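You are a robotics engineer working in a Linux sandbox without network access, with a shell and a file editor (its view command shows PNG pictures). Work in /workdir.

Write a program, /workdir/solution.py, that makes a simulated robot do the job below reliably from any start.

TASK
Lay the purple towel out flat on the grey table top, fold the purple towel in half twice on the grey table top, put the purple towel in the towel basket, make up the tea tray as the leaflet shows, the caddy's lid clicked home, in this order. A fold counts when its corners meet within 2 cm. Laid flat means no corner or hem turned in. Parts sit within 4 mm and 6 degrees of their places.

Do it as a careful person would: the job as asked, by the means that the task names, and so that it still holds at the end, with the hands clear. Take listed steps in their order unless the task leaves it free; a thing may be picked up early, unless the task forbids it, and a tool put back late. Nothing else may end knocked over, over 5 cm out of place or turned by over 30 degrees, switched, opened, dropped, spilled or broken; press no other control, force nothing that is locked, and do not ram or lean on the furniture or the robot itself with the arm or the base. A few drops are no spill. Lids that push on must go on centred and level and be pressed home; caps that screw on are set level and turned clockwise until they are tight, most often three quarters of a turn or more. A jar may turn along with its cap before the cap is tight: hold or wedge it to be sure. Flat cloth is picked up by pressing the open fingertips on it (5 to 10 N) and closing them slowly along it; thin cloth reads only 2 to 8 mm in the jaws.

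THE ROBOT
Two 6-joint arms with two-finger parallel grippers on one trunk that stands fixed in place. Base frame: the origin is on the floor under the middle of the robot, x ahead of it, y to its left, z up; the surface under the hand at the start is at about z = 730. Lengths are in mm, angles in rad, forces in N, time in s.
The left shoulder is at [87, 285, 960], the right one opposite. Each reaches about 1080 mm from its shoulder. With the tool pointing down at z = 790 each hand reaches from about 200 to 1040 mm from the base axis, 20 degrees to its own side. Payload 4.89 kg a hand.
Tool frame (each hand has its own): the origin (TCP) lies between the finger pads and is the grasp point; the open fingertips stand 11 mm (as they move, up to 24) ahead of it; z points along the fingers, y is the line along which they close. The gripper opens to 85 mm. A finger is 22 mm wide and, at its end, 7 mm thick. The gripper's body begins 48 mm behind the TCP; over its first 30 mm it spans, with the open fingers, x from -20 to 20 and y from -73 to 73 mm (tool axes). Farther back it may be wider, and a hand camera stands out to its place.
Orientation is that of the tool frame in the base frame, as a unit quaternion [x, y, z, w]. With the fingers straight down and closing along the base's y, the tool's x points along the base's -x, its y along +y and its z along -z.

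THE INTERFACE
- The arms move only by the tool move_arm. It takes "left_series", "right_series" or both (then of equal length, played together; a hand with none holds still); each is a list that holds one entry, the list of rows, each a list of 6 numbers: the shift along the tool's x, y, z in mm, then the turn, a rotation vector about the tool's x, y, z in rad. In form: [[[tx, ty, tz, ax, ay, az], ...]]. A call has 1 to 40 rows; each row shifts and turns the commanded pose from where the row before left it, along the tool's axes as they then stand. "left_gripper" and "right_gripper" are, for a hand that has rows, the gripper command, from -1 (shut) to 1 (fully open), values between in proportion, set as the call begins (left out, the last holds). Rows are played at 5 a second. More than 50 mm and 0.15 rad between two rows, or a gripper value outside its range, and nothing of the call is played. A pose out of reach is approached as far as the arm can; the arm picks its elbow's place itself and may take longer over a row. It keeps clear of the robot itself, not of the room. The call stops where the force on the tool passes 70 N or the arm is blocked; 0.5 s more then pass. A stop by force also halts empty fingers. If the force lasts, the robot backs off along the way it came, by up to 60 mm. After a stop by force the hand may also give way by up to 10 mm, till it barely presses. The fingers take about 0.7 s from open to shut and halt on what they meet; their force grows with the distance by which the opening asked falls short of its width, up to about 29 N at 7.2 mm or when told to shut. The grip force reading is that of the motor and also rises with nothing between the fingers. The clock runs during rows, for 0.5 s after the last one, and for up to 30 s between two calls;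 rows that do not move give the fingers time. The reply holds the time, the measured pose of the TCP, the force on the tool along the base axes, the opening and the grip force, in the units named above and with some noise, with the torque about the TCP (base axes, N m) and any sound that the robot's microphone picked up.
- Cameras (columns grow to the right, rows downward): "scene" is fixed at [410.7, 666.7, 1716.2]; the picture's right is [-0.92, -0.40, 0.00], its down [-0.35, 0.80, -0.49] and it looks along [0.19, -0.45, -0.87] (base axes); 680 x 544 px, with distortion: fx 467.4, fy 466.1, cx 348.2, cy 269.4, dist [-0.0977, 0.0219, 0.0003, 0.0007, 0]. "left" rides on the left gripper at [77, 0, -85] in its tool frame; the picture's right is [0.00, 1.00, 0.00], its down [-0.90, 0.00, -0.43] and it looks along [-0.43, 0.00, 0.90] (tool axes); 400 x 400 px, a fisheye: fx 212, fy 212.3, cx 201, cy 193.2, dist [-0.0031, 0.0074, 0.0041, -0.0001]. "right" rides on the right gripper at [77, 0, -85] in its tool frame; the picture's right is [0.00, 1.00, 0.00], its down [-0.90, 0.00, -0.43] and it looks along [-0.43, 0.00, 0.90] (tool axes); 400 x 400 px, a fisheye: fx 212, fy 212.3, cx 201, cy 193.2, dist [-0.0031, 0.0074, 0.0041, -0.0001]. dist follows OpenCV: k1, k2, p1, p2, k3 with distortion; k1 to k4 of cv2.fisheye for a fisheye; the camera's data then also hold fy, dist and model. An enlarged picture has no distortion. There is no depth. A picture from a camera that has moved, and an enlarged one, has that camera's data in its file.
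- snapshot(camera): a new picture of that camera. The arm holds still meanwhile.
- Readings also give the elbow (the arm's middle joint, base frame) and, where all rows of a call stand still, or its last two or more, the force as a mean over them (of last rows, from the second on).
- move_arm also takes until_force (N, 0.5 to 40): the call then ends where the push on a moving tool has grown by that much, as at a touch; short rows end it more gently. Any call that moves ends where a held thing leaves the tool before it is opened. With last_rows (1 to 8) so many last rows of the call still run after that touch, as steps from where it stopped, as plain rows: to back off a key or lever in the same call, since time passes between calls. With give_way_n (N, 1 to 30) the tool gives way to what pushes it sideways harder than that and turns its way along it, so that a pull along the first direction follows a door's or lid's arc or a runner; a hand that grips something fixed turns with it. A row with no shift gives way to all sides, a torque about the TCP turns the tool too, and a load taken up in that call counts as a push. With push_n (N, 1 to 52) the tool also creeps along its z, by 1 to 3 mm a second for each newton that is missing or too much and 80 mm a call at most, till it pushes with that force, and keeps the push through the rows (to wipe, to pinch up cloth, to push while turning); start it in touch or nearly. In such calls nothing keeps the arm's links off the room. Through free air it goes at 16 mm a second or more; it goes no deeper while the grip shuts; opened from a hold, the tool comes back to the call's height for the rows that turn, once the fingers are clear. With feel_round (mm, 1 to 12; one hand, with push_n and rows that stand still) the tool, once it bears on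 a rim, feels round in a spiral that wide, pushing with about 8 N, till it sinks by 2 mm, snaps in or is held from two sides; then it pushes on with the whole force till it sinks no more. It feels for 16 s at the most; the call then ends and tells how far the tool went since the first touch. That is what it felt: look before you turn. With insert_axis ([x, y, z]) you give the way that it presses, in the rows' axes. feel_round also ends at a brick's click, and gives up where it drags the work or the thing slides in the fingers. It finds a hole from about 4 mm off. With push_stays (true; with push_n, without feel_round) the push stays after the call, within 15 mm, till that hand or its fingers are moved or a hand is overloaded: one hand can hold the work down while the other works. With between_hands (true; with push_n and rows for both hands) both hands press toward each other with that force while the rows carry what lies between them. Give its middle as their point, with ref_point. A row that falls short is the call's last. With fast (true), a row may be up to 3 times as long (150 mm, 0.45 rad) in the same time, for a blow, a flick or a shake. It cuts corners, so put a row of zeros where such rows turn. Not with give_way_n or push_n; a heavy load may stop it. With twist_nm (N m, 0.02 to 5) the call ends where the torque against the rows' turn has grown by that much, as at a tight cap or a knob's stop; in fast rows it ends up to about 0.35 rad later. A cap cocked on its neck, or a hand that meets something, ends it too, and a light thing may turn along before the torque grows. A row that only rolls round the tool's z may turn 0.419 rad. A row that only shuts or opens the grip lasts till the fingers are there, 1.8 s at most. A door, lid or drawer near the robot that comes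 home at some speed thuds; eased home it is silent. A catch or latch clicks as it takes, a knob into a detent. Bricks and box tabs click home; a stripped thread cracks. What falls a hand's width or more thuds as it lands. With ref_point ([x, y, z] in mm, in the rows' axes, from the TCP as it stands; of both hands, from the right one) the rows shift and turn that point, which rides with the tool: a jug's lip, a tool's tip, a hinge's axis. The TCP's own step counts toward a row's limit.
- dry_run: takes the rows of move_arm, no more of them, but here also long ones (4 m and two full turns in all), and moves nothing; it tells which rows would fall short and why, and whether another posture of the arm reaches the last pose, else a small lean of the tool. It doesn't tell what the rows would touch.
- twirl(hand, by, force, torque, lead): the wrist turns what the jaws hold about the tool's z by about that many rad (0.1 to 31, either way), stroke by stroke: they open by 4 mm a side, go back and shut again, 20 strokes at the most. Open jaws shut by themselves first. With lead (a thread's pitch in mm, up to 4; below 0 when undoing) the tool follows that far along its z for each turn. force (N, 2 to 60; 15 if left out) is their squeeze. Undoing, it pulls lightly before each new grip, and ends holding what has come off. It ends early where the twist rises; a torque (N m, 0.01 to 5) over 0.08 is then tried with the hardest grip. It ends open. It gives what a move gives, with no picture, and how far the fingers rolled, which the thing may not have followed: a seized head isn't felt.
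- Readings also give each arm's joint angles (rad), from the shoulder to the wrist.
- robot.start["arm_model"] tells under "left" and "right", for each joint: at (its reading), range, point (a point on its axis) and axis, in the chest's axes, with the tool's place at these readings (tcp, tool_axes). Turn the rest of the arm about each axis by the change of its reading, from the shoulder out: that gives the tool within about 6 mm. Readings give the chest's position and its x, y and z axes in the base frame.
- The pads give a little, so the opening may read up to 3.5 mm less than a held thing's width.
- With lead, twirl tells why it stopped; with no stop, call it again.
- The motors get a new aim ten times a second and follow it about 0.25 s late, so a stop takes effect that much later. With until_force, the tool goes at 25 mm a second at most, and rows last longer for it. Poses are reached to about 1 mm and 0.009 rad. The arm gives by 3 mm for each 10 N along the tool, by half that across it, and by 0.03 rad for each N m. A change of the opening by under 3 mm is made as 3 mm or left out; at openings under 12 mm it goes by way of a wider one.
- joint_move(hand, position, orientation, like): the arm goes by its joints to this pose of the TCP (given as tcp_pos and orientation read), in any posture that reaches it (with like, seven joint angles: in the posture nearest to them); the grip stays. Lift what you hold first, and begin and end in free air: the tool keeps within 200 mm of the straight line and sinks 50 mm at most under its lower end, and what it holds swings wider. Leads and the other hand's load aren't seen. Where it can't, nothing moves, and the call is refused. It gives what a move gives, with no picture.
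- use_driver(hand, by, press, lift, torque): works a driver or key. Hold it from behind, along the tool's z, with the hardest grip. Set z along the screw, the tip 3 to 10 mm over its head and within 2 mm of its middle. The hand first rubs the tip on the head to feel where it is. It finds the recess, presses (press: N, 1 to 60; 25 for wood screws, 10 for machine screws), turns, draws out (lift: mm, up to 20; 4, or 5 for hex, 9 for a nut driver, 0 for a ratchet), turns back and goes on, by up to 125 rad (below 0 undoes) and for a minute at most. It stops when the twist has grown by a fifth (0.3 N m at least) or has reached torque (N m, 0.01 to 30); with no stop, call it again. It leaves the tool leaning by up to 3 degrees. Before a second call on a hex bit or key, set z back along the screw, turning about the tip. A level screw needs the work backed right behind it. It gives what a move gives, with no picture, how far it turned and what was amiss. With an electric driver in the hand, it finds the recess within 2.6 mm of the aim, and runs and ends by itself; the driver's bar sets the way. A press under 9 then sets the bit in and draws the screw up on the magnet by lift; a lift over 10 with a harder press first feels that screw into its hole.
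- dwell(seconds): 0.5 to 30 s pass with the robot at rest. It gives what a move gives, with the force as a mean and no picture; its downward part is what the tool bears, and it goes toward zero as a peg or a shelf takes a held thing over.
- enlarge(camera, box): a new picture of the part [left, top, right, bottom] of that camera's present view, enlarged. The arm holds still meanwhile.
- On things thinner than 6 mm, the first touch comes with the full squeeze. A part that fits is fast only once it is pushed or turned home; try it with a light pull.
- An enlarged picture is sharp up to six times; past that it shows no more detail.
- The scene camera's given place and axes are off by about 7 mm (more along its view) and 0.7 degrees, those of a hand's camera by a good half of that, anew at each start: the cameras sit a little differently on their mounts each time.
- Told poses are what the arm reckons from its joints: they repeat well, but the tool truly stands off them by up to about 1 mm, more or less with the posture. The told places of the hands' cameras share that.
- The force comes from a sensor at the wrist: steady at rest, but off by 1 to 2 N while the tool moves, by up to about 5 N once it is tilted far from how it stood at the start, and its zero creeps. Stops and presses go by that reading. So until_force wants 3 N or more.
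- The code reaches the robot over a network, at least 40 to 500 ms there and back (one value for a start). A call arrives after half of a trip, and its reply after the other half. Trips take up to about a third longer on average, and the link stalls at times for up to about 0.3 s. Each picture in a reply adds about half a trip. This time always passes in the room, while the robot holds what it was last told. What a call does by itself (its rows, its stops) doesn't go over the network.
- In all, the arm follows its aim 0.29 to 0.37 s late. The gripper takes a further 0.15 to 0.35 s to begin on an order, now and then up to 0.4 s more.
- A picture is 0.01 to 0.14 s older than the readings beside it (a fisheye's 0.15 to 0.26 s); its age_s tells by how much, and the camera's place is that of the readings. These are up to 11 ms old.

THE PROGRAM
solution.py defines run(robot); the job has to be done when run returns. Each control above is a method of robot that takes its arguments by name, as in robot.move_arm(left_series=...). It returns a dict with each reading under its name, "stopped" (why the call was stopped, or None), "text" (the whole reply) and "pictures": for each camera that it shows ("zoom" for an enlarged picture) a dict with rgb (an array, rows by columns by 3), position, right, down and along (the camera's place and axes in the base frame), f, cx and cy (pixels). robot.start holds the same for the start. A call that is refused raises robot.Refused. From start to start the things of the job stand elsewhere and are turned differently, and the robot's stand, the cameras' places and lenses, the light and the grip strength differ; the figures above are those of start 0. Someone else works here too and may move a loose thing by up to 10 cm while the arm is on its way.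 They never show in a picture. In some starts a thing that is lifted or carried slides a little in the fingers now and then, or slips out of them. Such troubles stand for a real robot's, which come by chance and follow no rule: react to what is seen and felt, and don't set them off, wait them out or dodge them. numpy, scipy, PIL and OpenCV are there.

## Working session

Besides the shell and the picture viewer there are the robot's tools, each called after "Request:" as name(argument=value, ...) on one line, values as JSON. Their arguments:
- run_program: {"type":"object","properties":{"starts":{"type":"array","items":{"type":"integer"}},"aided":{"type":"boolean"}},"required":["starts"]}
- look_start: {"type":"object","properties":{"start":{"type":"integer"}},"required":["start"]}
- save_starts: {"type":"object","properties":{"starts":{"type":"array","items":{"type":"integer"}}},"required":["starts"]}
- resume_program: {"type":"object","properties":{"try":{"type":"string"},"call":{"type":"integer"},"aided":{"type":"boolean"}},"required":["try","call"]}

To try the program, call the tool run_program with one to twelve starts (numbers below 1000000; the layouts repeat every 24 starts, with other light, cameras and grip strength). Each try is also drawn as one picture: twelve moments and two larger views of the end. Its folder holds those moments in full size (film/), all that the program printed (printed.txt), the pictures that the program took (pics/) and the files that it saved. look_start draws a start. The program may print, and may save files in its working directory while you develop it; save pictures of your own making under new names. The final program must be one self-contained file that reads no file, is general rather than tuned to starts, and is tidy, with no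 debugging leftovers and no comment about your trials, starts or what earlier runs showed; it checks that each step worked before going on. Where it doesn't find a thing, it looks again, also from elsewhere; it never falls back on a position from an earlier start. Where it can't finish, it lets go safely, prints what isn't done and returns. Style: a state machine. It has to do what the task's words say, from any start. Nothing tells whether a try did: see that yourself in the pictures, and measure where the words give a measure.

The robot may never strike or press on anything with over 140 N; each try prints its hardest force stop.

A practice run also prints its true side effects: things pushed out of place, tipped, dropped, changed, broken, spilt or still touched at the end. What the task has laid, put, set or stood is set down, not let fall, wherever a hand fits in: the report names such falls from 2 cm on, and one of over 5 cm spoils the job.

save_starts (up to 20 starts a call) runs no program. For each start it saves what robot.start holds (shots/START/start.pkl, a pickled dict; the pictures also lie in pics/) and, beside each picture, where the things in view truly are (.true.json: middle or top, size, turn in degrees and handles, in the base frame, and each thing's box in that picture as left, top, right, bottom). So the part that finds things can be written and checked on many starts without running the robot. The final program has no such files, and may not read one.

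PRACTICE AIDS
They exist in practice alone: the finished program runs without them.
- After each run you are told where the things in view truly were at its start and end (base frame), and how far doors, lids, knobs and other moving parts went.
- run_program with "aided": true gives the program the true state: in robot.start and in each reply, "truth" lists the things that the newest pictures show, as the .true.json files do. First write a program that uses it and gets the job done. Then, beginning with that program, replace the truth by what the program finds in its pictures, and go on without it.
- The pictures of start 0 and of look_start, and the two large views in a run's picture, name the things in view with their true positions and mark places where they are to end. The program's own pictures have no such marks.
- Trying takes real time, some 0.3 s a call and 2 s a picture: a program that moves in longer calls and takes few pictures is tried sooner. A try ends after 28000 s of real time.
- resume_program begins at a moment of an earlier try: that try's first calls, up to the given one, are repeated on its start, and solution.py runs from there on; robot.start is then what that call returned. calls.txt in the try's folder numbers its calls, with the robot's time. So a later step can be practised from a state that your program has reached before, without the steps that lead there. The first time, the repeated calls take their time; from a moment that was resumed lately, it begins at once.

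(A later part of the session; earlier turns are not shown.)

```bash
cd /workdir && cat src/f_towel.py
```

```text
# --------------------------------------------------------------------- towel

@dataclass
class Tip:
    """A point that stands out of the towel's outline, and how much of a hem runs up to it from both sides."""

    point: np.ndarray
    outward: np.ndarray
    sharpness: float
    hemmed: float

    def is_corner(self):
        return bool(self.hemmed > 0.65 and self.sharpness > 0.3)


def hem_marks(view, outline):
    """For each point of the outline, whether the white line that follows the towel's hems lies just inside."""
    tangents = np.roll(outline, -5, 0) - np.roll(outline, 5, 0)
    inward = turned(tangents, 90) * np.sign(cv2.contourArea(outline.astype(np.float32), True))
    inward /= np.linalg.norm(inward, axis=1, keepdims=True) + 1e-9
    points = outline[:, None] + inward[:, None] * np.arange(1, 19)[:, None]
    light = cv2.blur(view.sample(view.tones[..., 1], at_height(points, TABLE_Z + 5)), (1, 3))
    return (light[:, 4:-5] - np.maximum(light[:, :-9], light[:, 9:])).max(1) > 0.08


def heap_tips(view, outline):
    """The outline's points that stand out most."""
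    low = outline.min(0) - 70
    mask = np.zeros((outline.max(0) - low + 70).astype(int)[::-1], np.float32)
    cv2.fillPoly(mask, [np.round(outline - low).astype(np.int32)], 1.0)

    def cloth_round(radius):
        offsets = ring(0, radius, 0, 150)[:, :2]
        x, y = np.moveaxis(np.round(outline[:, None] + offsets - low).astype(int), -1, 0)
        return mask[y, x], offsets

    near, offsets = cloth_round(30)
    sharpness = 1 - near.mean(1) - cloth_round(65)[0].mean(1)
    marks, tips = hem_marks(view, outline), []
    for index in np.argsort(-sharpness):
        if sharpness[index] > 0.1 and all(distance(outline[index], tip.point) > 45 for tip in tips):
            hemmed = min(marks.take(index + way * np.arange(10, 40), mode="wrap").mean() for way in (1, -1))
            tips.append(Tip(outline[index], -unit(near[index] @ offsets), sharpness[index], hemmed))
    return tips[:6]


def rectangle_corners(outline, slack):
    """The corners of a four-sided outline, from near left round by near right; None if one is missing."""
    centre, _, angle = cv2.minAreaRect(outline.astype(np.float32))
    angle = wrap(angle, 90)
    corners = []
    for signs in np.array([(-1, 1), (-1, -1), (1, -1), (1, 1)]):
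        points = turned(outline - centre, -angle) * signs
        inward = points[points.sum(1).argmax()] - points
        hems = [points[(np.abs(inward[:, axis]) < slack) & (np.abs(inward[:, 1 - axis] - 22) < 14), axis]
                for axis in (0, 1)]
        if min(map(len, hems)) < 10:
            return None
        corners.append(centre + turned([np.median(hem) for hem in hems] * signs, angle))
    return np.array(corners)


def outermost(outline, corners):
    """The very tips of an outline at its corners."""
    reaches = outline @ np.array([unit(corner - corners.mean(0)) for corner in corners]).T
    return np.array([outline[reach > reach.max() - 1.5].mean(0) for reach in reaches.T])


def disorder(view, corners, z):
    """How much of the pattern inside a rectangle runs askew, in its worst quarter."""
    u, v = np.meshgrid(*[np.linspace(0.06, 0.94, 96)] * 2)
    points = np.stack([(1 - u) * (1 - v), u * (1 - v), u * v, (1 - u) * v], -1) @ corners
    light = cv2.GaussianBlur(view.sample(view.tones[..., 1], at_height(points, TABLE_Z + z)), (0, 0), 1.3)
    along, across = np.gradient(light)
    tensor = cv2.GaussianBlur(np.dstack([along * across, along ** 2 + across ** 2]), (0, 0), 2)
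    tensor[..., 0] = 2 * np.abs(tensor[..., 0])
    quarters = cv2.resize(tensor, (2, 2), interpolation=cv2.INTER_AREA)
    return float((quarters[..., 0] / quarters[..., 1]).max())


def side_lengths(corners):
    """The lengths of the near, right, far and left side."""
    return np.linalg.norm(corners - np.roll(corners, -1, 0), axis=1)


def corner_axes(corners):
    """The directions away from the robot and to the left, along a rectangle's sides."""
    left = unit(corners[0] - corners[1] + corners[3] - corners[2]
                + turned(corners[3] - corners[0] + corners[2] - corners[1], 90))
    return turned(left, -90), left


class Towel:
    """Spreads, folds and stows the towel."""

    NEAR_HEM = 34.0
    HANDS_APART = 248.0
    PAD_BEARING = 10.0
    # By the number of folds: the height of the edges, and the limits of the width and the depth.
    FORMS = [(5, (302, 332), (302, 332)), (10, (300, 338), (145, 164)), (14, (145, 180), (145, 174))]

    def __init__(self, rig, world):
        self.rig, self.world = rig, world
        self.zone = self.view = None
        self.holders = []
        self.folds = 0
        self.spreads = 0
        self.by_hem = False
        self.pinches = []
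        self.inset = 26.0
        self.loose_corner = None

    def middle(self):
        return (self.world.towel.min(0) + self.world.towel.max(0)) / 2

    def look(self, centre):
        """Take the towel's outline from a picture that shows all of it."""
        rig, world = self.rig, self.world
        for radius, height in ((225, 430), (260, 490), (260, 490)):
            view = rig.look(rig.nearer(centre), centre, radius, height)
            outline, whole = towel_outline(view, centre, TABLE_Z + self.FORMS[self.folds][0], world.tray)
            if outline is None:
                break
            world.towel = outline
            if whole:
                KEEP(view, outline)
                self.view = view
                return
            centre = self.middle()
        raise Trouble("the towel is not where it was")

    def corners(self):
        return rectangle_corners(self.world.towel, 22 if self.folds else 12)

    def tidy(self, corners):
        """Whether the towel lies as it should after its folds, with nothing turned in."""
        outline = self.world.towel
        z, widths, depths = self.FORMS[self.folds]
        sides = side_lengths(corners)
        NOTE("tidy?", self.folds, corners.round().tolist(), sides, depth_inside(outline, corners),
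             area(outline) / area(corners), disorder(self.view, corners, z))
        if self.in_basket():
            widths = depths = (140, 186)
        return (all(low < length < high for length, (low, high) in zip(sides, (widths, depths) * 2))
                and depth_inside(outline, corners).min() > -13 - 3 * self.folds
                and area(outline) > 0.94 * area(corners)
                and disorder(self.view, corners, z) < 0.32)

    def overhang(self):
        """How far the towel stands out over the basket's rim."""
        basket = self.world.basket
        return box_gap(self.world.towel, basket, basket[3], BASKET_HALF).max()

    def in_basket(self):
        return self.overhang() < 15

    def approach(self, poses, width, start, push):
        """Come down on the cloth with open fingers until they press on it."""
        rig = self.rig
        rig.travel({side: shifted(pose, UP * 70) for side, pose in poses.items()}, grip=width)
        rig.move({side: [shifted(pose, UP * start)] for side, pose in poses.items()}, speed=120)
        rig.grip(poses, width, wait=3 + int(start / 3), push_n=push)
        self.holders = sorted({*self.holders, *poses})

    def pinch_hems(self, hems, width, inset, thickness, push=8):
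        """Pinch all layers at (point, outward, yaw): the outer finger slides on the table, the inner one stays on top."""
        rig = self.rig

        def pose(side, opening):
            point, outward, yaw = hems[side]
            middle = point - outward * (inset - max(opening, 8) / 2)
            for tilt in np.linspace(np.arcsin(min(max(0.35, thickness / 23), thickness / (opening + 7))), 0, 20):
                tip = at_height(middle, TABLE_Z + (opening / 2 + 7) * np.sin(tilt))
                tilted = tip_pose(tip, opening, wrap(yaw), 0, -np.degrees(tilt) * (heading(yaw + 90) @ outward))
                if rig.arms[side].reaches(tilted):
                    break
            return tilted

        self.approach({side: pose(side, width) for side in hems}, width, 4, push)
        widths = width * np.array([1, 0.66, 0.38, 0] if width < 50 else [1, 0.72, 0.5, 0.3, 0])
        for before, after in zip(widths, widths[1:]):
            steps = {side: (pose(side, after) - pose(side, before)) * [1, 1, 0, 1, 1, 1] for side in hems}
            self.brush({side: [rig.pose(side) + step] for side, step in steps.items()}, grip=after, wait=1,
                       speed=1.7 * max(2, *(np.linalg.norm(step[:2]) for step in steps.values())), push_n=push)
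        self.tighten(hems, push)

    def tighten(self, sides, push):
        """Soft cloth can halt the fingers before they squeeze; easing them and shutting again cures that."""
        for _ in range(2):
            weak = [side for side in sides if self.rig.squeeze(side) < 8]
            if weak:
                before = [(self.rig.width(side), self.rig.squeeze(side)) for side in weak]
                self.rig.grip(weak, 3.4, wait=5, push_n=push)
                self.rig.grip(weak, 0, wait=2, push_n=push)
                NOTE("tightened", before, [(self.rig.width(side), self.rig.squeeze(side)) for side in weak])

    def check_hold(self):
        if any(self.rig.width(side) < 1.5 for side in self.holders):
            raise Slip("the towel is not between the fingers")

    def brush(self, paths, **options):
        """Move open fingers on or off the cloth, which can feel to the hand like a slip."""
        try:
            self.rig.move(paths, **options)
        except Slip:
            self.rig.move(paths, **options)

    def lift_off(self, paths, **options):
        self.holders = []
        self.brush(paths, speed=120, **options)

    def let_go(self, rise=80):
        poses = {side: self.rig.pose(side) for side in self.holders}
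        self.rig.grip(poses, max(30, *map(self.rig.width, poses)))
        self.lift_off({side: [shifted(pose, UP * rise)] for side, pose in poses.items()})

    def lay_down(self):
        """After trouble, put a towel that is still held on the folding place."""
        rig = self.rig
        self.holders = [side for side in self.holders if rig.width(side) > 1.5]
        if not self.holders:
            return
        if max(rig.pose(side)[2] for side in self.holders) > 900:
            rig.rest(*set(SIDES) - set(self.holders))
            self.lay_out((self.HANDS_APART - 30) * (len(self.holders) - 1))
        else:
            rig.move({side: [with_height(rig.pose(side), min(rig.pose(side)[2], TABLE_Z + 70))]
                      for side in self.holders}, speed=100)
            self.let_go()

    def can_pinch(self, side, point, yaw):
        pose = tip_pose(at_height(point, TABLE_Z + 6), 46, wrap(yaw))
        return (self.rig.arms[side].reaches(pose) and abs(pose[3]) < 175 and point[0] > self.world.front + 12
                and self.world.clearance(self.world.discs(without="towel"), pose, 46) > 3)

    def side_by_side(self, left, right):
        """Whether the hands can work at two points at once, each clear of the other's forearm."""
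        bases = [self.rig.arms[side].base for side in SIDES]
        return (unit(left[:2] - right[:2])[1] > -0.35
                and min(segment_gap(right, bases[0], left), segment_gap(left, bases[1], right)) > 140)

    def uses(self, side, point):
        return sum(hand == side and distance(point, used) < 25 for hand, used in self.pinches)

    def hem_grips(self, tips):
        """Where both hands can pinch a hem that lies free from corner to corner, if there is one."""
        outline, choices = self.world.towel, []
        for a, b in permutations([tip.point for tip in tips if tip.is_corner()], 2):
            across = unit(a - b)
            outward = turned(across, 90) * np.sign((a - outline.mean(0)) @ turned(across, 90))
            hems = {side: (min(outline, key=lambda point: distance(point, corner - across * SIGN[side] * 20 + outward * 5)),
                           outward, bearing(across) - 90 - 90 * SIGN[side]) for side, corner in zip(SIDES, (a, b))}
            if (290 < distance(a, b) < 328 and np.abs(depth_inside(outline, np.linspace(a, b, 12))).max() < 30
                    and self.side_by_side(a, b)
                    and all(self.can_pinch(side, point - outward * 14, yaw) for side, (point, _, yaw) in hems.items())):
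                choices.append((across[1] - 0.3 * outward[0], hems))
        return max(choices, key=lambda choice: choice[0], default=(0, None))[1]

    def options(self, tips, side, inset):
        """The tips that a hand can pinch, each with its pose and its merit, which wanes with every use."""
        for tip in tips:
            point, yaw = tip.point - tip.outward * inset, wrap(bearing(tip.outward) - 90 * SIGN[side])
            if self.can_pinch(side, point, yaw):
                yield (tip, tip_pose(at_height(point, TABLE_Z + 6), 46, yaw),
                       tip.sharpness + 0.3 * tip.hemmed * bool(self.spreads) - 0.2 * self.uses(side, point))

    def pair_grips(self, tips):
        """Poses for both hands on the tips that most likely are neighbouring corners, if there are such."""
        pairs = []
        for (a, left, left_merit), (b, right, right_merit) in product(*(self.options(tips, side, self.inset)
                                                                        for side in SIDES)):
            across = unit(left[:2] - right[:2])
            # Unless the bulk lies on the robot's side of the pair, laying it out turns the held hem over.
            overturns = (self.world.towel.mean(0) - right[:2]) @ turned(across, 90) < -25
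            if self.spreads:
                likely = self.side_by_side(left, right) and distance(a.point, b.point) < 385
            else:
                likely = left[1] - right[1] > 130 and distance(left, right) < TOWEL_SIDE - 15
            merit = left_merit + right_merit + distance(left, right) / 1500 + 0.4 * (across[1] - overturns)
            if likely and merit > 0.6:
                pairs.append((merit, {"left": left, "right": right}))
        return max(pairs, key=lambda pair: pair[0], default=(0, None))[1]

    def single_grip(self, tips, inset):
        """A pose for one hand on the likeliest corner. Laid out by that, the towel shows the next corner."""
        best = self.loose_corner if self.folds == 2 else (0, self.middle()[1])
        singles = [(merit + 0.4 * tip.is_corner() - distance(tip.point, best) / 1500 - abs(pose[3]) / 2000, {side: pose})
                   for side in SIDES for tip, pose, merit in self.options(tips, side, inset)]
        if not singles:
            raise Trouble("no corner of the towel can be reached")
        return max(singles, key=lambda single: single[0])[1]

    def lead(self, stations, apart, **options):
        """Lead the holding hands side by side through stations (x, y, z, how far they turn toward each other)."""
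        return self.rig.move({side: [np.array([x, y + SIGN[side] * apart / 2, z, -SIGN[side] * splay, 0, 0])
                                     for x, y, z, splay in stations] for side in self.holders}, **options)

    def pinch_tips(self, grips):
        """Gather the cloth between upright fingers at the poses."""
        rig = self.rig
        poses = list(grips.values())
        # Hands that are far apart close in on each other, so as not to stretch the cloth between them.
        give = unit(at_height(poses[-1] - poses[0], 0.0)) * 0.35 * (distance(poses[0], poses[-1]) > 255)
        self.approach(grips, 46, 16, 7)
        for before, after in ((46, 25), (25, 12), (12, 0)):
            self.brush({side: [shifted(rig.pose(side), sign * give * (before - after))]
                        for side, sign in zip(grips, (1, -1))}, speed=12, grip=after, wait=2, push_n=7)
        self.tighten(grips, 7)

    def holds_firmly(self):
        """Try the hold with a short lift; a poor hold is let go again."""
        rig = self.rig
        low = {side: [shifted(rig.pose(side), UP * 3)] for side in self.holders}
        self.brush({side: [shifted(rig.pose(side), UP * 40)] for side in low}, speed=80, wait=2)
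        NOTE("pinched", [(rig.width(side), rig.squeeze(side)) for side in low])
        if all(rig.width(side) > (2.5 if rig.squeeze(side) > 20 else 3.3) and rig.squeeze(side) > 7 for side in low):
            return True
        rig.move(low, speed=80)
        self.let_go()
        return False

    def spread(self):
        """Lift the towel by a free hem, two corners or one, and lay it out. Gives where it lies then."""
        rig, tips = self.rig, heap_tips(self.view, self.world.towel)
        doubled = self.folds or self.by_hem and area(self.world.towel) < 0.62 * TOWEL_SIDE ** 2
        hems = not doubled and self.hem_grips(tips)
        self.by_hem = False
        if hems:
            NOTE("hem grips", {side: (point, yaw) for side, (point, _, yaw) in hems.items()})
            self.pinch_hems(hems, 40, 34, 4)
        else:
            # Farther in from the tip, the fingers take only the uppermost of several layers.
            grips = not doubled and self.pair_grips(tips) or self.single_grip(tips, 48 if doubled else self.inset)
            NOTE("grips", {side: pose[:4] for side, pose in grips.items()})
            self.pinches += grips.items()
            rig.rest(*set(SIDES) - set(grips))
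            self.pinch_tips(grips)
        self.folds, self.inset = 0, 34.0
        if not self.holds_firmly():
            return self.middle()
        self.spreads, self.inset, self.by_hem = self.spreads + 1, 26.0, bool(hems)
        poses = [rig.pose(side) for side in self.holders]
        x, y = np.mean(poses, 0)[:2]
        above = (np.clip(x - 40, self.world.front + 80, 720), y, 1120 if len(poses) == 2 else 1230, 90 * self.by_hem)
        apart = min(distance(poses[0], poses[-1]) - 5 * self.by_hem, 272 if hems else self.HANDS_APART)
        self.lead([above], apart, speed=140)
        if len(poses) == 2 and not hems:
            taut = self.lead([above], self.HANDS_APART, until_force=5)
            apart = distance(rig.pose("left"), rig.pose("right")) - 10 * taut
        self.check_hold()
        self.lay_out(apart)
        return self.zone

    def lay_out(self, apart):
        """Lay the hanging towel on the folding place. Two hands draw it over the table's front edge, which smooths it."""
        front, y = self.world.front, self.zone[1]
        high = max(self.rig.pose(side)[2] for side in self.holders)
        if len(self.holders) == 2:
            far = front + self.NEAR_HEM + (280 if self.by_hem else 271)
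            first, second, last = (90, 90, 90) if self.by_hem else (0, 22, 45)
            self.lead([(front - 40, y, high, first), (front - 40, y, 950, first)], apart, speed=200, wait=2)
            self.lead([(front + 62, y, 860, first), (front + 162, y, 800, second),
                       (far - 20 * self.by_hem, y, 775, last), (far, y, 761, last)], apart, speed=125)
        else:
            # A single corner is drawn slantwise across the place, turned otherwise each time.
            splay = (45, 90, 0, 135)[self.spreads % 4]
            NOTE("twist", splay)
            self.lead([(front + 45, y + 125, high, splay)], 0, speed=200, wait=2)
            self.lead([(front + 45 + 250 * share, y + 125 - 255 * share, z, splay)
                       for share, z in ((0.15, 1090), (0.45, 900), (0.8, 795), (1, 775), (1, 761))], 0, speed=125)
        self.smooth_corners()
        self.let_go()

    def smooth_corners(self):
        """Open the fingers so that the inner ones hold the cloth down and the outer ones stroke the corners flat."""
        rig = self.rig
        outward = {side: at_height(heading(rig.pose(side)[3] + 90 * SIGN[side]), 0.0) for side in self.holders}
        for before, after in ((6, 22), (22, 46)):
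            rig.move({side: [shifted(rig.pose(side), outward[side] * (after - before) / 2)] for side in outward},
                     grip=after, wait=1, speed=(after - before) * 0.85)

    def flip(self, flips, rise, lift=80):
        """Lead the pinched hems over in an arc; if one slips, back again. Flips are (start, end, yaw, lean) by hand."""
        rig = self.rig
        arcs = {side: [tip_pose(at_height(start + (end - start) * (1 - np.cos(angle)) / 2,
                                          TABLE_Z + 12 + rise * angle / np.pi + 100 * np.sin(angle)), 0, yaw, lean)
                       for angle in np.linspace(0, np.pi, 12)]
                for side, (start, end, yaw, lean) in flips.items()}
        self.check_hold()
        try:
            FLIP_SLIP(self, arcs)
            rig.move({side: arc[1:] for side, arc in arcs.items()})
            self.check_hold()
        except Slip:
            reached = np.argmin([distance(pose, rig.pose("left")) for pose in arcs["left"]])
            rig.move({side: arc[reached::-1] for side, arc in arcs.items()})
            self.let_go(lift)
            raise
        self.folds += 1
        if TUNE("iron", 0):
            rig.grip(flips, 22)
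            self.brush({side: [shifted(rig.pose(side), at_height(unit(end - start) * TUNE("iron", 0), 0.0))]
                        for side, (start, end, _, _) in flips.items()}, speed=40)
        self.let_go(lift)

    def fold_first(self, corners):
        """Both hands bring the far corners onto the near ones.

        The upper layer goes a little to the left, as it will be the inner one of the second fold.
        """
        away, left = corner_axes(corners)
        tips = outermost(self.world.towel, corners) @ left
        aside = min(tips[1] - tips[2] + TUNE("fr", 14), tips[0] - tips[3] + TUNE("fl", 7))
        NOTE("aside", aside, tips - tips[0])
        hems, flips = {}, {}
        for side, far, near, short in (("left", 3, 0, TUNE("f1l", 38)), ("right", 2, 1, TUNE("f1r", 55))):
            hem = corners[far] - left * SIGN[side] * 20
            hems[side] = (hem, away, bearing(away) - 90 * SIGN[side])
            flips[side] = (hem - away * 30, hem + away * ((corners[near] - hem) @ away + short) + left * aside,
                           hems[side][2], 0)
        self.pinch_hems(hems, 40, 34, 4)
        self.flip(flips, TUNE("z1", 4))

    def fold_second(self, corners):
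        """Both hands, one behind the other, bring the right end of the strip onto the left one."""
        away, left = corner_axes(corners)
        hems, flips = {}, {}
        for side, start, end, inward, lean in (("right", 1, 0, TUNE("in2", 25), 25), ("left", 2, 3, -22, 0)):
            hems[side] = (corners[start] + away * inward, -left, bearing(away))
            flips[side] = (hems[side][0] + left * 32, corners[end] + away * (inward + TUNE("x2", 6)) - left * TUNE("f2", 46),
                           bearing(away), lean)
        self.rig.rest("left")
        self.pinch_hems({"right": hems["right"]}, 44, 36, 8)
        start, _, yaw, lean = flips["right"]
        self.rig.go("right", tip_pose(at_height(start, TABLE_Z + 12), 0, yaw, lean))
        self.pinch_hems({"left": hems["left"]}, 44, 36, 8)
        self.flip(flips, TUNE("z2", 14), 50)
        self.loose_corner = corners[0]
        # The right hand is under the left forearm and leaves sideways.
        self.rig.move({"left": [shifted(self.rig.pose("left"), UP * 70)],
                       "right": [shifted(self.rig.pose("right"), (0, -220, 10))]})

    def open_corner(self, corners):
        """The folded towel's corner at which its four corners meet, and the direction from there to its middle."""
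        corner = min(corners, key=lambda each: distance(each, self.loose_corner))
        return corner, unit(corners.mean(0) - corner)

    def turn_pad(self, corners):
        """Slide the folded towel round under open fingertips until its open corner points at the robot."""
        rig = self.rig
        corner, inward = self.open_corner(corners)
        turn, goal = wrap(self.PAD_BEARING - bearing(inward)), self.zone + [-10, -55]
        for side, half_turn in product(SIDES[::-1], (0, 180)):
            start = tip_pose(at_height(corners.mean(0), TABLE_Z + 5), 74, bearing(inward) + half_turn)
            way = np.linspace(start, [*goal, start[2], start[3] + turn, 0, 0], 4)
            if all(map(rig.arms[side].reaches, way)):
                break
        else:
            raise Trouble("the folded towel cannot be reached")
        rig.make_way(side, *way)
        rig.travel({side: shifted(start, UP * 35)}, grip=74)
        rig.go(side, start, until_force=4)
        rig.go(side, *[with_height(pose, rig.pose(side)[2]) for pose in way[1:]], speed=50, push_n=6, wait=1)
        self.loose_corner = goal - heading(self.PAD_BEARING) * distance(corner, start)
        self.lift_off({side: [shifted(rig.pose(side), UP * 60)]}, grip=FULL_OPEN)
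        return goal

    def landing(self):
        """The path on which the right hand lays the hanging towel along one of the basket's diagonals."""
        basket, arm = self.world.basket, self.rig.arms["right"]
        stations = ((150, 252), (150, 165), (118, 116), (76, 73), (38, 42), (0, 22))
        paths = []
        for direction in wrap(basket[3] + 45 + 90 * np.arange(4)):
            path = [tip_pose(at_height(basket[:2] + heading(direction) * (ahead - 58), TABLE_Z + height),
                             12, direction - 90, 0, 25) for ahead, height in stations]
            short = max(distance(pose, arm.within(pose)) for pose in path)
            if short < 60 and all(arm.reaches(arm.within(pose), 0) for pose in path):
                paths.append((3 * short + abs(direction - self.PAD_BEARING), path))
        if not paths:
            raise Trouble("the basket cannot be reached")
        return min(paths, key=lambda path: path[0])[1]

    def stow(self, corners):
        """Lift the folded towel by its four corners and lay it into the basket."""
        rig, side, path = self.rig, "right", self.landing()
        corner, inward = self.open_corner(corners)
        rig.rest(OTHER[side])
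        self.pinch_hems({side: (corner, -inward, bearing(inward) - 90)}, 76, 62, 12, 16)
        self.check_hold()
        rig.go(side, *[tip_pose(at_height(corner + inward * ahead, TABLE_Z + height), 12, bearing(inward) - 90, 0, roll)
                       for ahead, height, roll in ((65, 28, 30), (72, 68, 25), (90, 138, 25), (100, 248, 25))],
               speed=100, wait=3)
        self.check_hold()
        rig.go(side, path[0], speed=130, wait=3)
        self.check_hold()
        rig.go(side, *path[1:], speed=80, wait=1)
        if TUNE("end_roll", 25) != 25:
            last = tip_pose(backed_off(path[-1], -tips_ahead(12))[:3], 12, path[-1][3], 0, TUNE("end_roll", 25))
            NOTE("end roll", rig.arms[side].reaches(last))
            if rig.arms[side].reaches(last):
                rig.go(side, last, speed=80, wait=1)
        self.loose_corner = rig.pose(side)[:2]
        rig.grip([side], 30)
        clear = backed_off(rig.pose(side), 55)
        self.lift_off({side: [clear, shifted(clear, UP * 60)]})
```

```bash
cd /workdir && cat src/g_job.py src/a4_world.py
```

```text
# ----------------------------------------------------------------------- job

class Job:
    """The state machine: each state does one step, checks it and names the next state."""

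    MOST_VISITS = {"survey": 16, "make_room": 40, "spread": 30, "turn_pad": 6, "assemble": 45, "recover": 30}

    def __init__(self, robot):
        self.rig, self.world = Rig(robot), World()
        self.surveyor = Surveyor(self.rig, self.world)
        self.planner = Planner(self.rig, self.world)
        self.mover = Mover(self.rig, self.world)
        self.towel = Towel(self.rig, self.world)
        self.failures = (Trouble, robot.Refused, ArithmeticError, LookupError, ValueError, cv2.error)
        self.corners = None
        self.tray_home = None
        self.stowed = False

    def run(self, state="survey"):
        visits = Counter()
        while state:
            visits[state] += 1
            if visits[state] > self.MOST_VISITS.get(state, 60):
                print(f"Giving up: too many tries at '{state}'.")
                break
            STATE(self, state)
            try:
                state = getattr(self, state)()
            except Replan as reason:
                print(f"Planning anew: {reason}.")
            except self.failures as reason:
                print(f"Trouble in '{state}': {reason}.")
                NOTE("TROUBLE", state, reason, TRACE(reason))
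                state = "recover"
        self.finish()

    # States

    def survey(self):
        missing = self.surveyor.survey()
        NOTE("missing", missing)
        if self.stowed:
            return "return_tray"
        if "towel" in missing:
            raise Trouble("the towel was not found")
        return "make_room"

    def make_room(self):
        """Clear the folding place, one part at a time, and slide the tray aside if need be."""
        world, towel = self.world, self.towel
        towel.look(towel.middle())
        towel.zone, shift = self.choose_folding_place()
        NOTE("zone", towel.zone, shift)

        hand = towel.landing()[-1]

        def gap(points):
            return np.min([box_gap(points, towel.zone, 0, np.full(2, TOWEL_SIDE / 2)) - 48,
                           -depth_inside(world.towel, points[:, :2]) - 35, self.tray_lane(points, shift),
                           segment_gap(points, hand, backed_off(hand, 150)) - 50], 0)

        self.clear(gap)
        if shift:
            self.surveyor.measure_tray()
            if self.tray_home is None:
                self.tray_home = world.tray
            self.mover.slide_tray(shift)
            self.surveyor.measure_tray()
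        return self.judge_towel(towel.middle())

    def judge_towel(self, centre):
        """Look at the towel and name the state that it needs next."""
        self.towel.look(centre)
        self.corners = self.towel.corners()
        tidy = self.corners is not None and self.towel.tidy(self.corners)
        if forced := JUDGED(self, tidy):
            return forced
        if not tidy:
            return "spread"
        if self.towel.in_basket():
            self.stowed = True
            return "return_tray"
        if self.towel.folds < 2:
            return ("fold_first", "fold_second")[self.towel.folds]
        inward = self.towel.open_corner(self.corners)[1]
        return "stow" if abs(bearing(inward) - Towel.PAD_BEARING) < 20 else "turn_pad"

    def spread(self):
        return self.judge_towel(self.towel.spread())

    def fold_first(self):
        self.towel.fold_first(self.corners)
        return self.judge_towel(self.corners.T @ [3, 3, 1, 1] / 8)

    def fold_second(self):
        self.towel.fold_second(self.corners)
        return self.judge_towel(self.corners.T @ [3, 1, 1, 3] / 8)

    def turn_pad(self):
        return self.judge_towel(self.towel.turn_pad(self.corners))

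    def stow(self):
        self.world.basket = self.surveyor.measure("basket", self.world.basket)
        self.towel.stow(self.corners)
        return self.judge_towel(self.world.basket[:2])

    def return_tray(self):
        world = self.world
        self.surveyor.measure_tray()
        if self.tray_home is not None:
            shift = self.tray_home[1] - world.tray[1]
            if abs(shift) > 12:
                self.clear(lambda points: self.tray_lane(points, shift))
                self.mover.slide_tray(shift)
                return "return_tray"
            self.tray_home = None
        return "assemble"

    def assemble(self):
        """Make one move toward the leaflet's next step."""
        world, planner = self.world, self.planner
        step = next((step for step in LEAFLET if not world.seated(step)), None)
        if step is None:
            return "inspect"
        seat = world.seat(step)
        parts = sorted((part for part in world.loose_parts() if upright(part.kind) == step.kind),
                       key=lambda part: distance(part.place, seat))
        if not parts:
            raise Trouble(f"the {step.kind} was not found")
        self.clear(lambda points: box_gap(points, world.tray, world.tray[3], TRAY_HALF - 12))
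        move = first(planner.to_seat(part, seat) for part in parts)
        if move and move.part.kind in LYING:
            NOTE("stand up", move.part.kind, move.part.place, move.side, move.grasp.at(move.part.place))
            self.mover.stand_up(move)
            return "assemble"
        if move:
            NOTE("seat", move.part.kind, move.part.place, move.side, move.grasp.at(move.part.place), move.target)
            self.mover.seat(move, step)
            move.part.step = step
            self.surveyor.measure_tray()
            self.surveyor.check_seat(move.part)
            return "assemble"
        move = first(planner.to_spot(part, seat=seat) for part in parts) or first(map(planner.away_from, parts))
        if move is None:
            raise Trouble(f"the {step.kind} cannot be reached")
        NOTE("relay", move.part.kind, move.part.place, move.side, move.grasp.at(move.part.place), move.target)
        self.mover.park(move)
        return "assemble"

    def inspect(self):
        """A last look at the finished tray."""
        if not all(map(self.world.seated, LEAFLET)):
            return "assemble"
        self.surveyor.measure_tray()
        for part in self.world.top_parts():
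            self.surveyor.check_seat(part)
        return None

    def recover(self):
        """Put down whatever is held and take the hands out, so that the table can be read anew."""
        for step in (self.towel.lay_down, self.mover.put_back, self.rig.withdraw):
            try:
                step()
            except self.failures as reason:
                print(f"Trouble while recovering: {reason}.")
        self.towel.holders, self.mover.holding = [], None
        return "survey"

    def finish(self):
        self.recover()
        try:
            self.rig.rest(*SIDES)
        except self.failures as reason:
            print(f"The hands did not reach their rest: {reason}.")
        undone = ["the towel"] * (not self.stowed) + [step.kind for step in LEAFLET if not self.world.seated(step)]
        print("Not done: " + ", ".join(undone) + "." if undone else "The job is done.")

    # Helpers

    def choose_folding_place(self):
        """Where the towel will lie flat, and how far the tray has to make room for it."""
        world, half = self.world, np.full(2, TOWEL_SIDE / 2)
        x = world.front + Towel.NEAR_HEM + half[0]
        tray, basket = wall_discs(world.tray, TRAY_HALF, 20), wall_discs(world.basket, BASKET_HALF, 28)
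        away = np.sign(world.tray[1] - world.basket[1])
        choices = []
        for shift, y in product(away * np.arange(0, 200, 10), np.arange(world.right + 200, world.left - 200, 5)):
            zone = np.array([x, y])
            spare = min(box_gap(tray[:, :2] + [0, shift], zone, 0, half).min() - 22,
                        box_gap(basket, zone, 0, half).min() - 42)
            if spare > -12 and all(self.rig.arms[side].reaches(np.array([x + half[0], y + sign * half[1], 760, 0, 0, 0]))
                                  for side, sign in zip(SIDES, (1, -1))):
                crowd = sum(box_gap(part.place, zone, 0, half) < 78 for part in world.loose_parts())
                choices.append((100 * (shift != 0) + abs(shift) + 12 * crowd - 3 * min(spare, 12) - 10 * min(spare, 0), y, shift))
        if not choices:
            raise Trouble("there is no room to spread the towel")
        _, y, shift = min(choices)
        return np.array([x, y]), shift

    def tray_lane(self, points, shift):
        """How far points are from what the tray and the hand need to slide by a shift."""
        tray = self.world.tray
        if not shift:
            return anywhere(points)
        gaps = [box_gap(points, tray[:2] + [0, shift * share], tray[3], TRAY_HALF) - 12 for share in (0.5, 1)]
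        hand = tray[:2] + [0, shift + np.sign(shift) * 120]
        return np.min([*gaps, np.linalg.norm(points[:, :2] - hand, axis=1) - 60], 0)

    def clear(self, gap):
        """Park the loose parts that reach into a region, given by the distance from it."""
        for _ in range(len(LEAFLET) + 1):
            in_the_way = [part for part in self.world.loose_parts() if (gap(part.discs()) < part.discs()[:, 2]).any()]
            if not in_the_way:
                return
            in_the_way.sort(key=lambda part: -part.place[1])
            move = first(plan(part, lambda points: gap(points) - 8)
                         for plan in (self.planner.to_spot, self.planner.away_from) for part in in_the_way)
            if move is None:
                break
            NOTE("park", move.part.kind, move.part.place, move.side, move.grasp.at(move.part.place), move.target)
            self.mover.park(move)
        raise Trouble(f"the {in_the_way[0].kind} cannot be moved out of the way")


def run(robot):
    Job(robot).run()
# --------------------------------------------------------------------- world

@dataclass(eq=False)
class Part:
    kind: str
    place: np.ndarray
    step: Step = None

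    def discs(self):
        discs = np.array(BUILDS[self.kind].discs, float)
        discs[:, :2] = turned(discs[:, :2], self.place[3]) + self.place[:2]
        discs[:, 3] += self.place[2]
        return discs


def wall_discs(place, half, height):
    points = local_point(place, rectangle(half - 1.5, height, spacing=6, corner=0)[0])
    return np.insert(points, 2, 3.5, axis=1)


class World:
    """Where everything was last seen."""

    def __init__(self):
        self.front = self.left = self.right = None
        self.leaflet = self.tray = self.basket = self.towel = None
        self.parts = []
        self.misses = []

    def missed_yaws(self, kind, place):
        """The yaws at which the fingers have failed to take such a part from this place."""
        return [yaw for missed, where, yaw in self.misses if missed == kind and distance(where, place) < 20]

    def loose_parts(self):
        return [part for part in self.parts if part.step is None]

    def seated(self, step):
        return next((part for part in self.parts if part.step is step), None)

    def top_parts(self):
        """The seated parts that nothing covers."""
        return list({step.seat: self.seated(step) for step in LEAFLET if self.seated(step)}.values())

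    def set_tray(self, place):
        """Note the tray's place; what is seated on it goes along."""
        self.tray = place
        for part in self.parts:
            if part.step is not None:
                part.place = self.seat(part.step)

    def seat(self, step):
        return np.array([*local_point(self.tray, (*step.seat, step.z)), self.tray[3]])

    def towel_discs(self):
        low, high = self.towel.min(0), self.towel.max(0)
        grid = np.mgrid[low[0]:high[0]:20, low[1]:high[1]:20].reshape(2, -1).T
        return np.array([(*point, 14, TABLE_Z + min(30 + depth, 58))
                         for point, depth in zip(grid, depth_inside(self.towel, grid)) if depth > 4]).reshape(-1, 4)

    def discs(self, without=None, towel_give=0):
        """Everything on the table as upright discs (x, y, radius, top), but for a part or the "towel"."""
        discs = [wall_discs(self.tray, TRAY_HALF, 20), wall_discs(self.basket, BASKET_HALF, 28)]
        discs += [part.discs() for part in self.parts if part is not without]
        if self.towel is not None and without != "towel":
            discs.append(self.towel_discs() - [0, 0, towel_give, towel_give / 2])
        return np.concatenate(discs)

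    def clearance(self, discs, pose, width):
        """The gripper's least gap to the discs, the table and the leaflet; height counts triple."""
        points = pose[:3] + gripper_points(width) @ tool_axes(pose).T
        discs = discs[np.linalg.norm(discs[:, :2] - pose[:2], axis=1) < 260]
        beside = np.linalg.norm(points[:, None, :2] - discs[:, :2], axis=-1) - discs[:, 2]
        gap = np.maximum(beside, 3 * (points[:, None, 2] - discs[:, 3])).min(initial=99)
        return min(gap, 3 * (points[:, 2].min() - TABLE_Z), self.leaflet_gap(points).min(),
                   points[:, 1].min() - self.right + 30)

    def leaflet_gap(self, points):
        """How far points are before or beside the leaflet, which leans back."""
        x, y, z = turned(points - self.leaflet[:3], -self.leaflet[3]).T
        return np.maximum(0.45 * z - x - 4, np.abs(y) - LEAFLET_WIDTH / 2 - 12)

    def room(self, discs, spots):
        """How much bare table there is round each spot."""
        gaps = (np.linalg.norm(spots[:, None, :2] - discs[:, :2], axis=-1) - discs[:, 2]).min(1)
        return np.min([gaps, box_gap(spots, self.tray, self.tray[3], TRAY_HALF),
                       box_gap(spots, self.basket, self.basket[3], BASKET_HALF), self.border_gap(spots)], 0)

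    def border_gap(self, points):
        """How far points are from the leaflet's foot and, generously, from the table's edges."""
        x, y = points[:, 0], points[:, 1]
        edges = np.min([x - self.front, self.left - y, y - self.right], 0)
        return np.minimum(edges + 18, self.leaflet_gap(at_height(points, TABLE_Z)))
```

```bash
cd /workdir && cat src/a_geometry.py src/a2_view.py
```

```text
"""Fold the purple towel into its basket, then make up the tea tray.

Lengths are in mm and angles in degrees, in the robot's base frame. A tool pose
is [x, y, z, yaw, lean, roll]: with all angles zero the fingers point straight
down and close along y. Lean tips them toward the yawed x, roll toward the yawed y.
"""
from collections import Counter
from dataclasses import dataclass, replace
from itertools import permutations, product

import cv2
import numpy as np
from scipy.optimize import least_squares
from scipy.spatial.transform import Rotation

SIDES = ("left", "right")
OTHER = {"left": "right", "right": "left"}
SIGN = {"left": 1, "right": -1}
UP = np.array([0.0, 0.0, 1.0])
TOOL_DOWN = np.diag([-1.0, 1.0, -1.0])
CAMERA_ON_TOOL = np.array([77.0, 0.0, -85.0])
FULL_OPEN = 85.0
TABLE_Z = 730.0
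TABLE_LENGTH = 1360.0
TABLE_MARGIN = 10.0


class Trouble(Exception):
    """A step did not work and has to be tried afresh."""


class Slip(Trouble):
    """The hand felt something leave its fingers."""


class Replan(Trouble):
    """A step has to be planned anew, but what is known of the table still holds."""


# ---------------------------------------------------------------- geometry

def unit(vector):
    vector = np.asarray(vector, float)
    return vector / max(np.linalg.norm(vector), 1e-9)


def distance(a, b):
    return float(np.linalg.norm(np.asarray(a, float)[:2] - np.asarray(b, float)[:2]))


def heading(angle):
    angle = np.radians(angle)
    return np.stack([np.cos(angle), np.sin(angle)], -1)


def bearing(vector):
    return float(np.degrees(np.arctan2(vector[1], vector[0])))


def wrap(angle, period=360.0):
    return (angle + period / 2) % period - period / 2


def turned(points, angle):
    """Points (x, y or x, y, z) turned about the vertical."""
    points = np.array(points, float)
    cos, sin = heading(angle)
    points[..., :2] = points[..., :2] @ np.array([[cos, sin], [-sin, cos]])
    return points


def at_height(points, z):
    points = np.asarray(points, float)[..., :2]
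    return np.concatenate([points, np.broadcast_to(z, points.shape[:-1])[..., None]], -1)


def segment_gap(points, a, b):
    """Distance of points from the line segment a-b, in plan."""
    offsets = np.asarray(points, float)[..., :2] - a[:2]
    along = b[:2] - a[:2]
    share = np.clip(offsets @ along / max(along @ along, 1e-9), 0, 1)
    return np.linalg.norm(offsets - share[..., None] * along, axis=-1)


def box_gap(points, centre, yaw, half):
    """Distance of points from a rectangle, in plan; negative inside."""
    excess = np.abs(turned(np.asarray(points, float)[..., :2] - centre[:2], -yaw)) - half
    return np.linalg.norm(np.maximum(excess, 0), axis=-1) + np.minimum(excess.max(-1), 0)


def rotation(vector):
    return cv2.Rodrigues(np.array(vector, float))[0]


def tool_axes(pose):
    yaw, lean, roll = np.radians(pose[3:])
    return rotation([0, 0, yaw]) @ rotation([roll, -lean, 0]) @ TOOL_DOWN


def pose_from(position, axes):
    fingers = axes[:, 2]
    tilt = unit(fingers[:2]) * np.arccos(np.clip(-fingers[2], -1, 1))
    upright = rotation([-tilt[1], tilt[0], 0]) @ axes @ TOOL_DOWN
    yaw = bearing(upright[:2, 0])
    return np.array([*position, yaw, *np.degrees(turned(tilt, -yaw))])


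def shifted(pose, shift):
    return np.concatenate([pose[:3] + shift, pose[3:]])


def with_height(pose, z):
    return shifted(pose, UP * (z - pose[2]))


def backed_off(pose, length):
    return shifted(pose, -length * tool_axes(pose)[:, 2])


def carried(pose, start, end):
    """A pose moved along with a thing that goes from one place (x, y, z, yaw) to another."""
    turn = end[3] - start[3]
    return np.array([*(end[:3] + turned(pose[:3] - start[:3], turn)), pose[3] + turn, *pose[4:]])


def local_point(place, offset):
    """A point given in a thing's own frame, in the base frame."""
    return place[:3] + turned(offset, place[3])


def tips_ahead(width):
    """How far the fingertips stand ahead of the TCP at an opening."""
    return float(np.interp(width, [0, 20, 40, 60, 85], [24, 23.5, 21.5, 18, 11]))


def tip_pose(tip, width, yaw, lean=0.0, roll=0.0):
    """The tool pose that puts the middle of the fingertips at a point."""
    return backed_off(np.array([*tip, yaw, lean, roll], float), tips_ahead(width))


def gripper_points(width):
    """Points on the gripper's hull, in tool axes."""
    half, tip = width / 2, tips_ahead(width)
    rows = [(11, half + 1, tip), (11, half + 7, tip), (8, half + 14, tip - 6),
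            (11, half + 7, tip - 20), (8, half + 14, tip - 22), (13, half + 14, tip - 40),
            (15, half + 33, tip - 45), (15, (half + 105) / 2, tip - 68), (15, 71, tip - 88),
            (20, 20, -48), (38, 20, -100), (20, 38, -100), (45, 20, -170), (20, 45, -170)]
    points = [(sx * x, sy * y, z) for x, y, z in rows for sx in (-1, 0, 1) for sy in (-1, 1)]
    camera = [(63, -93), (85, -82), (100, -110), (-31, -83), (-57, -83)]
    return np.array(points + [(x, y, z) for x, z in camera for y in (-19, 0, 19)], float)


# ------------------------------------------------------------------ pictures

# Colours as a range of hue and a least saturation, both taken against the table's grey.
COLOURS = {"purple": (-100, -35, 0.15), "red": (-30, 15, 0.14), "clay": (5, 32, 0.18),
           "copper": (32, 60, 0.22), "warm": (10, 110, 0.16), "yellow": (55, 110, 0.16),
           "green": (120, 205, 0.11)}
# Greys as a greatest saturation; steel takes on some colour from what it mirrors.
GREYS = {"plain": 0.17, "steel": 0.3}
# Changes across an edge, as weights of red, green and blue.
BRIGHTER = (1 / 3, 1 / 3, 1 / 3)
LESS_RED = (-1, 0.5, 0.5)


def commonest_grey(tones):
    """The tone of the bare table, which has to make up most of the tones."""
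    tones = tones[tones[:, 1] > np.median(tones[:, 1]) - 0.3]
    tints = -np.diff(tones, axis=1)
    tint = np.median(tints, 0)
    for window in (0.12, 0.06, 0.04):
        apart = np.linalg.norm(tints - tint, axis=1)
        near = apart <= max(window, apart.min())
        tint = np.median(tints[near], 0)
    return np.median(tones[near, 1]) + np.array([tint[0], 0, -tint[1]])


class View:
    """A picture with its camera, corrected for how the camera sits on its mount."""

    def __init__(self, picture, mount=np.zeros(6), grey=None):
        self.picture = picture
        self.rgb = np.asarray(picture["rgb"])
        axes = np.array([picture["right"], picture["down"], picture["along"]], float).T
        self.position = picture["position"] + axes @ mount[:3]
        self.axes = axes @ rotation(np.radians(mount[3:]))
        self.focal = np.array([picture["f"], picture.get("fy", picture["f"])], float)
        self.middle = np.array([picture["cx"], picture["cy"]], float)
        self.fisheye = picture["dist"] if picture.get("model") == "fisheye" else None
        self.tones = np.log(cv2.GaussianBlur(self.rgb.astype(np.float32), (0, 0), 0.8) + 12)
        self.grey = commonest_grey(self.tones.reshape(-1, 3)) if grey is None else grey
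        self.masks = {}

    def mask(self, colour):
        """Where the picture has one of COLOURS or GREYS, is "dark", or has "no ..." of these."""
        if colour not in self.masks:
            red, green, blue = np.moveaxis(self.tones - self.grey, -1, 0)
            saturation = np.hypot(red - green, green - blue)
            if colour.startswith("no "):
                found = self.mask(colour[3:]) == 0
            elif colour == "dark":
                found = green < -0.55
            elif colour in GREYS:
                found = saturation < GREYS[colour]
            else:
                first, last, least = COLOURS[colour]
                hue = np.degrees(np.arctan2(green - blue, red - green))
                found = ((hue - first) % 360 < last - first) & (saturation > least)
            self.masks[colour] = found.astype(np.float32)
        return self.masks[colour]

    def project(self, points):
        local = (np.asarray(points, float) - self.position) @ self.axes
        if self.fisheye is None:
            return local[..., :2] / np.maximum(local[..., 2:], 1e-3) * self.focal + self.middle
        off_axis = np.linalg.norm(local[..., :2], axis=-1, keepdims=True) + 1e-9
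        angle = np.arctan2(off_axis, local[..., 2:])
        bent = angle * np.polyval([*self.fisheye[::-1], 1], angle ** 2)
        return local[..., :2] / off_axis * bent * self.focal + self.middle

    def sample(self, image, points):
        """An image's values where points appear in it; zero outside of it."""
        pixels = self.project(points).astype(np.float32).reshape(-1, points.shape[-2], 2)
        image = np.asarray(image, np.float32)
        values = [cv2.remap(image, pixels[first:first + 30000], None, cv2.INTER_LINEAR)
                  for first in range(0, len(pixels), 30000)]
        return np.concatenate(values).reshape(points.shape[:-1] + image.shape[2:])

    def shows(self, points, margin=2):
        pixels = self.project(points)
        return np.all((pixels > margin) & (pixels < self.rgb.shape[0] - 1 - margin), -1)

    def share(self, colour, points):
        """The share of points that have a colour; zero unless half of them are in view."""
        seen = self.shows(points).sum(-1)
        having = self.sample(self.mask(colour), points).sum(-1)
        return np.where(2 * seen >= points.shape[-2], having / np.maximum(seen, 1), 0)

    def edge_strength(self, points, normals, blur, change=None):
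        """How clearly the picture changes along the normals (in any way, or in the given one), up to 1."""
        ahead, behind = points + normals * blur, points - normals * blur
        step = self.sample(self.tones, ahead) - self.sample(self.tones, behind)
        step = np.linalg.norm(step, axis=-1) if change is None else step @ change
        return step / (np.abs(step) + 0.2) * self.shows(ahead) * self.shows(behind)

    def fit(self, shape, place, span, turn_span=0.0, depth_span=None):
        """Move a shape's outline onto the picture's edges, coarse to fine. A place is (x, y, z, yaw).

        Gives the place at its first height, how clear the edges are, and how much
        farther along the line of sight the outline's size says that it is.
        """
        outline, depth_span = shape.outline, depth_span or shape.depth_span
        lift = UP * outline[0, :, 2].mean()
        middle, yaw, depth = place[:3] + lift, place[3], 0.0
        sight = np.linalg.norm(middle - self.position)
        pixel = sight / self.focal[0]
        size = np.linalg.norm(outline[0, :, :2], axis=-1).max()
        step = min(span / 4, 1.2 + size / 100)
        while True:
            turn_step, depth_step = np.degrees(step / size), step * sight / size / 2
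            middles = level_grid(middle, span, step, middle[2]).reshape(-1, 3)
            trials = []
            for turn, deeper in product(yaw + ticks(turn_span, turn_step),
                                        depth + ticks(depth_span, depth_step)):
                points, normals = turned(outline, turn)
                origins = middles + (middles - self.position) * deeper / sight - lift
                scores = self.edge_strength(points + origins[:, None], normals,
                                            max(step * 0.7, pixel), shape.change).mean(-1)
                trials.append((scores.max(), tuple(middles[scores.argmax()]), turn, deeper))
            score, middle, yaw, depth = max(trials)
            if step < 0.2:
                break
            span, turn_span, depth_span = step, min(turn_step, turn_span), min(depth_step, depth_span)
            step /= 2.5
        points, normals = turned(outline, yaw)
        points = points + middle + (middle - self.position) * depth / sight - lift
        clutter = self.edge_strength(points, turned(normals, 90), pixel, shape.change).mean()
        return np.array([*(middle - lift), yaw]), score - clutter, depth

    def find(self, shape, centre, radius, count=1):
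        """The best places of a shape round a point (x, y, z of its foot), with their scores."""
        spots = level_grid(centre, radius, shape.spacing, centre[2]).reshape(-1, 3)
        spots = spots[self.shows(spots + UP * shape.outline[0, :, 2].mean())]
        found = []
        for yaw in np.arange(0, shape.period or 1, shape.turn_step or 1):
            left, merit = spots, np.ones(len(spots))
            for colour, points, least in shape.patches:
                if len(left):
                    share = self.share(colour, turned(points, yaw) + left[:, None])
                    left, merit = left[share >= least], (merit * np.minimum(share / least, 1.25))[share >= least]
            if len(left):
                points, normals = turned(shape.outline, yaw)
                merit *= self.edge_strength(points + left[:, None], normals,
                                            shape.spacing * 0.6, shape.change).mean(-1)
                found += [(value, *spot, yaw) for value, spot in zip(merit, left)]
        found = np.array(sorted(found, reverse=True)).reshape(-1, 5)[:, 1:]
        results = []
        while len(found) and len(results) < count + 2:
            place, score, _ = self.fit(shape, found[0], shape.spacing * 1.2, shape.turn_step)
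            results.append((place, score))
            found = found[(np.linalg.norm(found[:, :2] - found[0, :2], axis=1) > shape.spacing * 2.5)
                          | (np.abs(wrap(found[:, 3] - found[0, 3])) > 45)]
        best = []
        for place, score in sorted(results, key=lambda result: -result[1]):
            if score > shape.least_score and all(distance(place, other) > 40 for other, _ in best):
                best.append((place, score))
        return best[:count]


def ticks(span, step):
    count = np.ceil(span / step - 1e-6)
    return np.linspace(-span, span, int(2 * count + 1))


def level_grid(centre, span, step, z):
    axis = ticks(span, step)
    return at_height(np.stack(np.meshgrid(axis, axis), -1) + centre[:2], z)


def circle(radius, z, centre=(0, 0), count=48):
    """An outline: points and the normals at them."""
    normals = at_height(heading(np.arange(count) * 360 / count), 0.0)
    return np.array([normals * radius + [*centre, z], normals])


def rectangle(half, z, centre=(0, 0), spacing=8.0, corner=3.0):
    sides = []
    for quarter in range(4):
        depth, length = half[quarter % 2], half[1 - quarter % 2] - corner
        along = np.linspace(-length, length, int(2 * length / spacing) + 2)
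        sides.append(turned([[(depth, y, z) for y in along], [(1, 0, 0)] * len(along)], 90 * quarter))
    outline = joined(*sides)
    outline[0, :, :2] += centre
    return outline


def dark_ring(inner, outer, z, centre):
    inside = circle(inner, z, centre, 24)
    return joined(np.array([inside[0], -inside[1]]), circle(outer, z, centre, 24))


def joined(*outlines):
    return np.concatenate(outlines, 1)


def ring(inner, outer, z, count=24):
    """Points spread evenly over a level ring or disc."""
    order = np.arange(count)
    radii = np.sqrt(inner ** 2 + (outer ** 2 - inner ** 2) * (order + 0.5) / count)
    return at_height(heading(order * 137.5) * radii[:, None], z)


def line(start, end, count=8):
    return np.linspace(start, end, count, dtype=float)


@dataclass
class Shape:
    """How a thing looks from above: its edges, and patches of (colour, points, least share)."""

    outline: np.ndarray
    patches: list
    change: tuple = None
    least_score: float = 0.25
    spacing: float = 4.0
    period: float = 0.0
    turn_step: float = 0.0
    depth_span: float = 4.0
```

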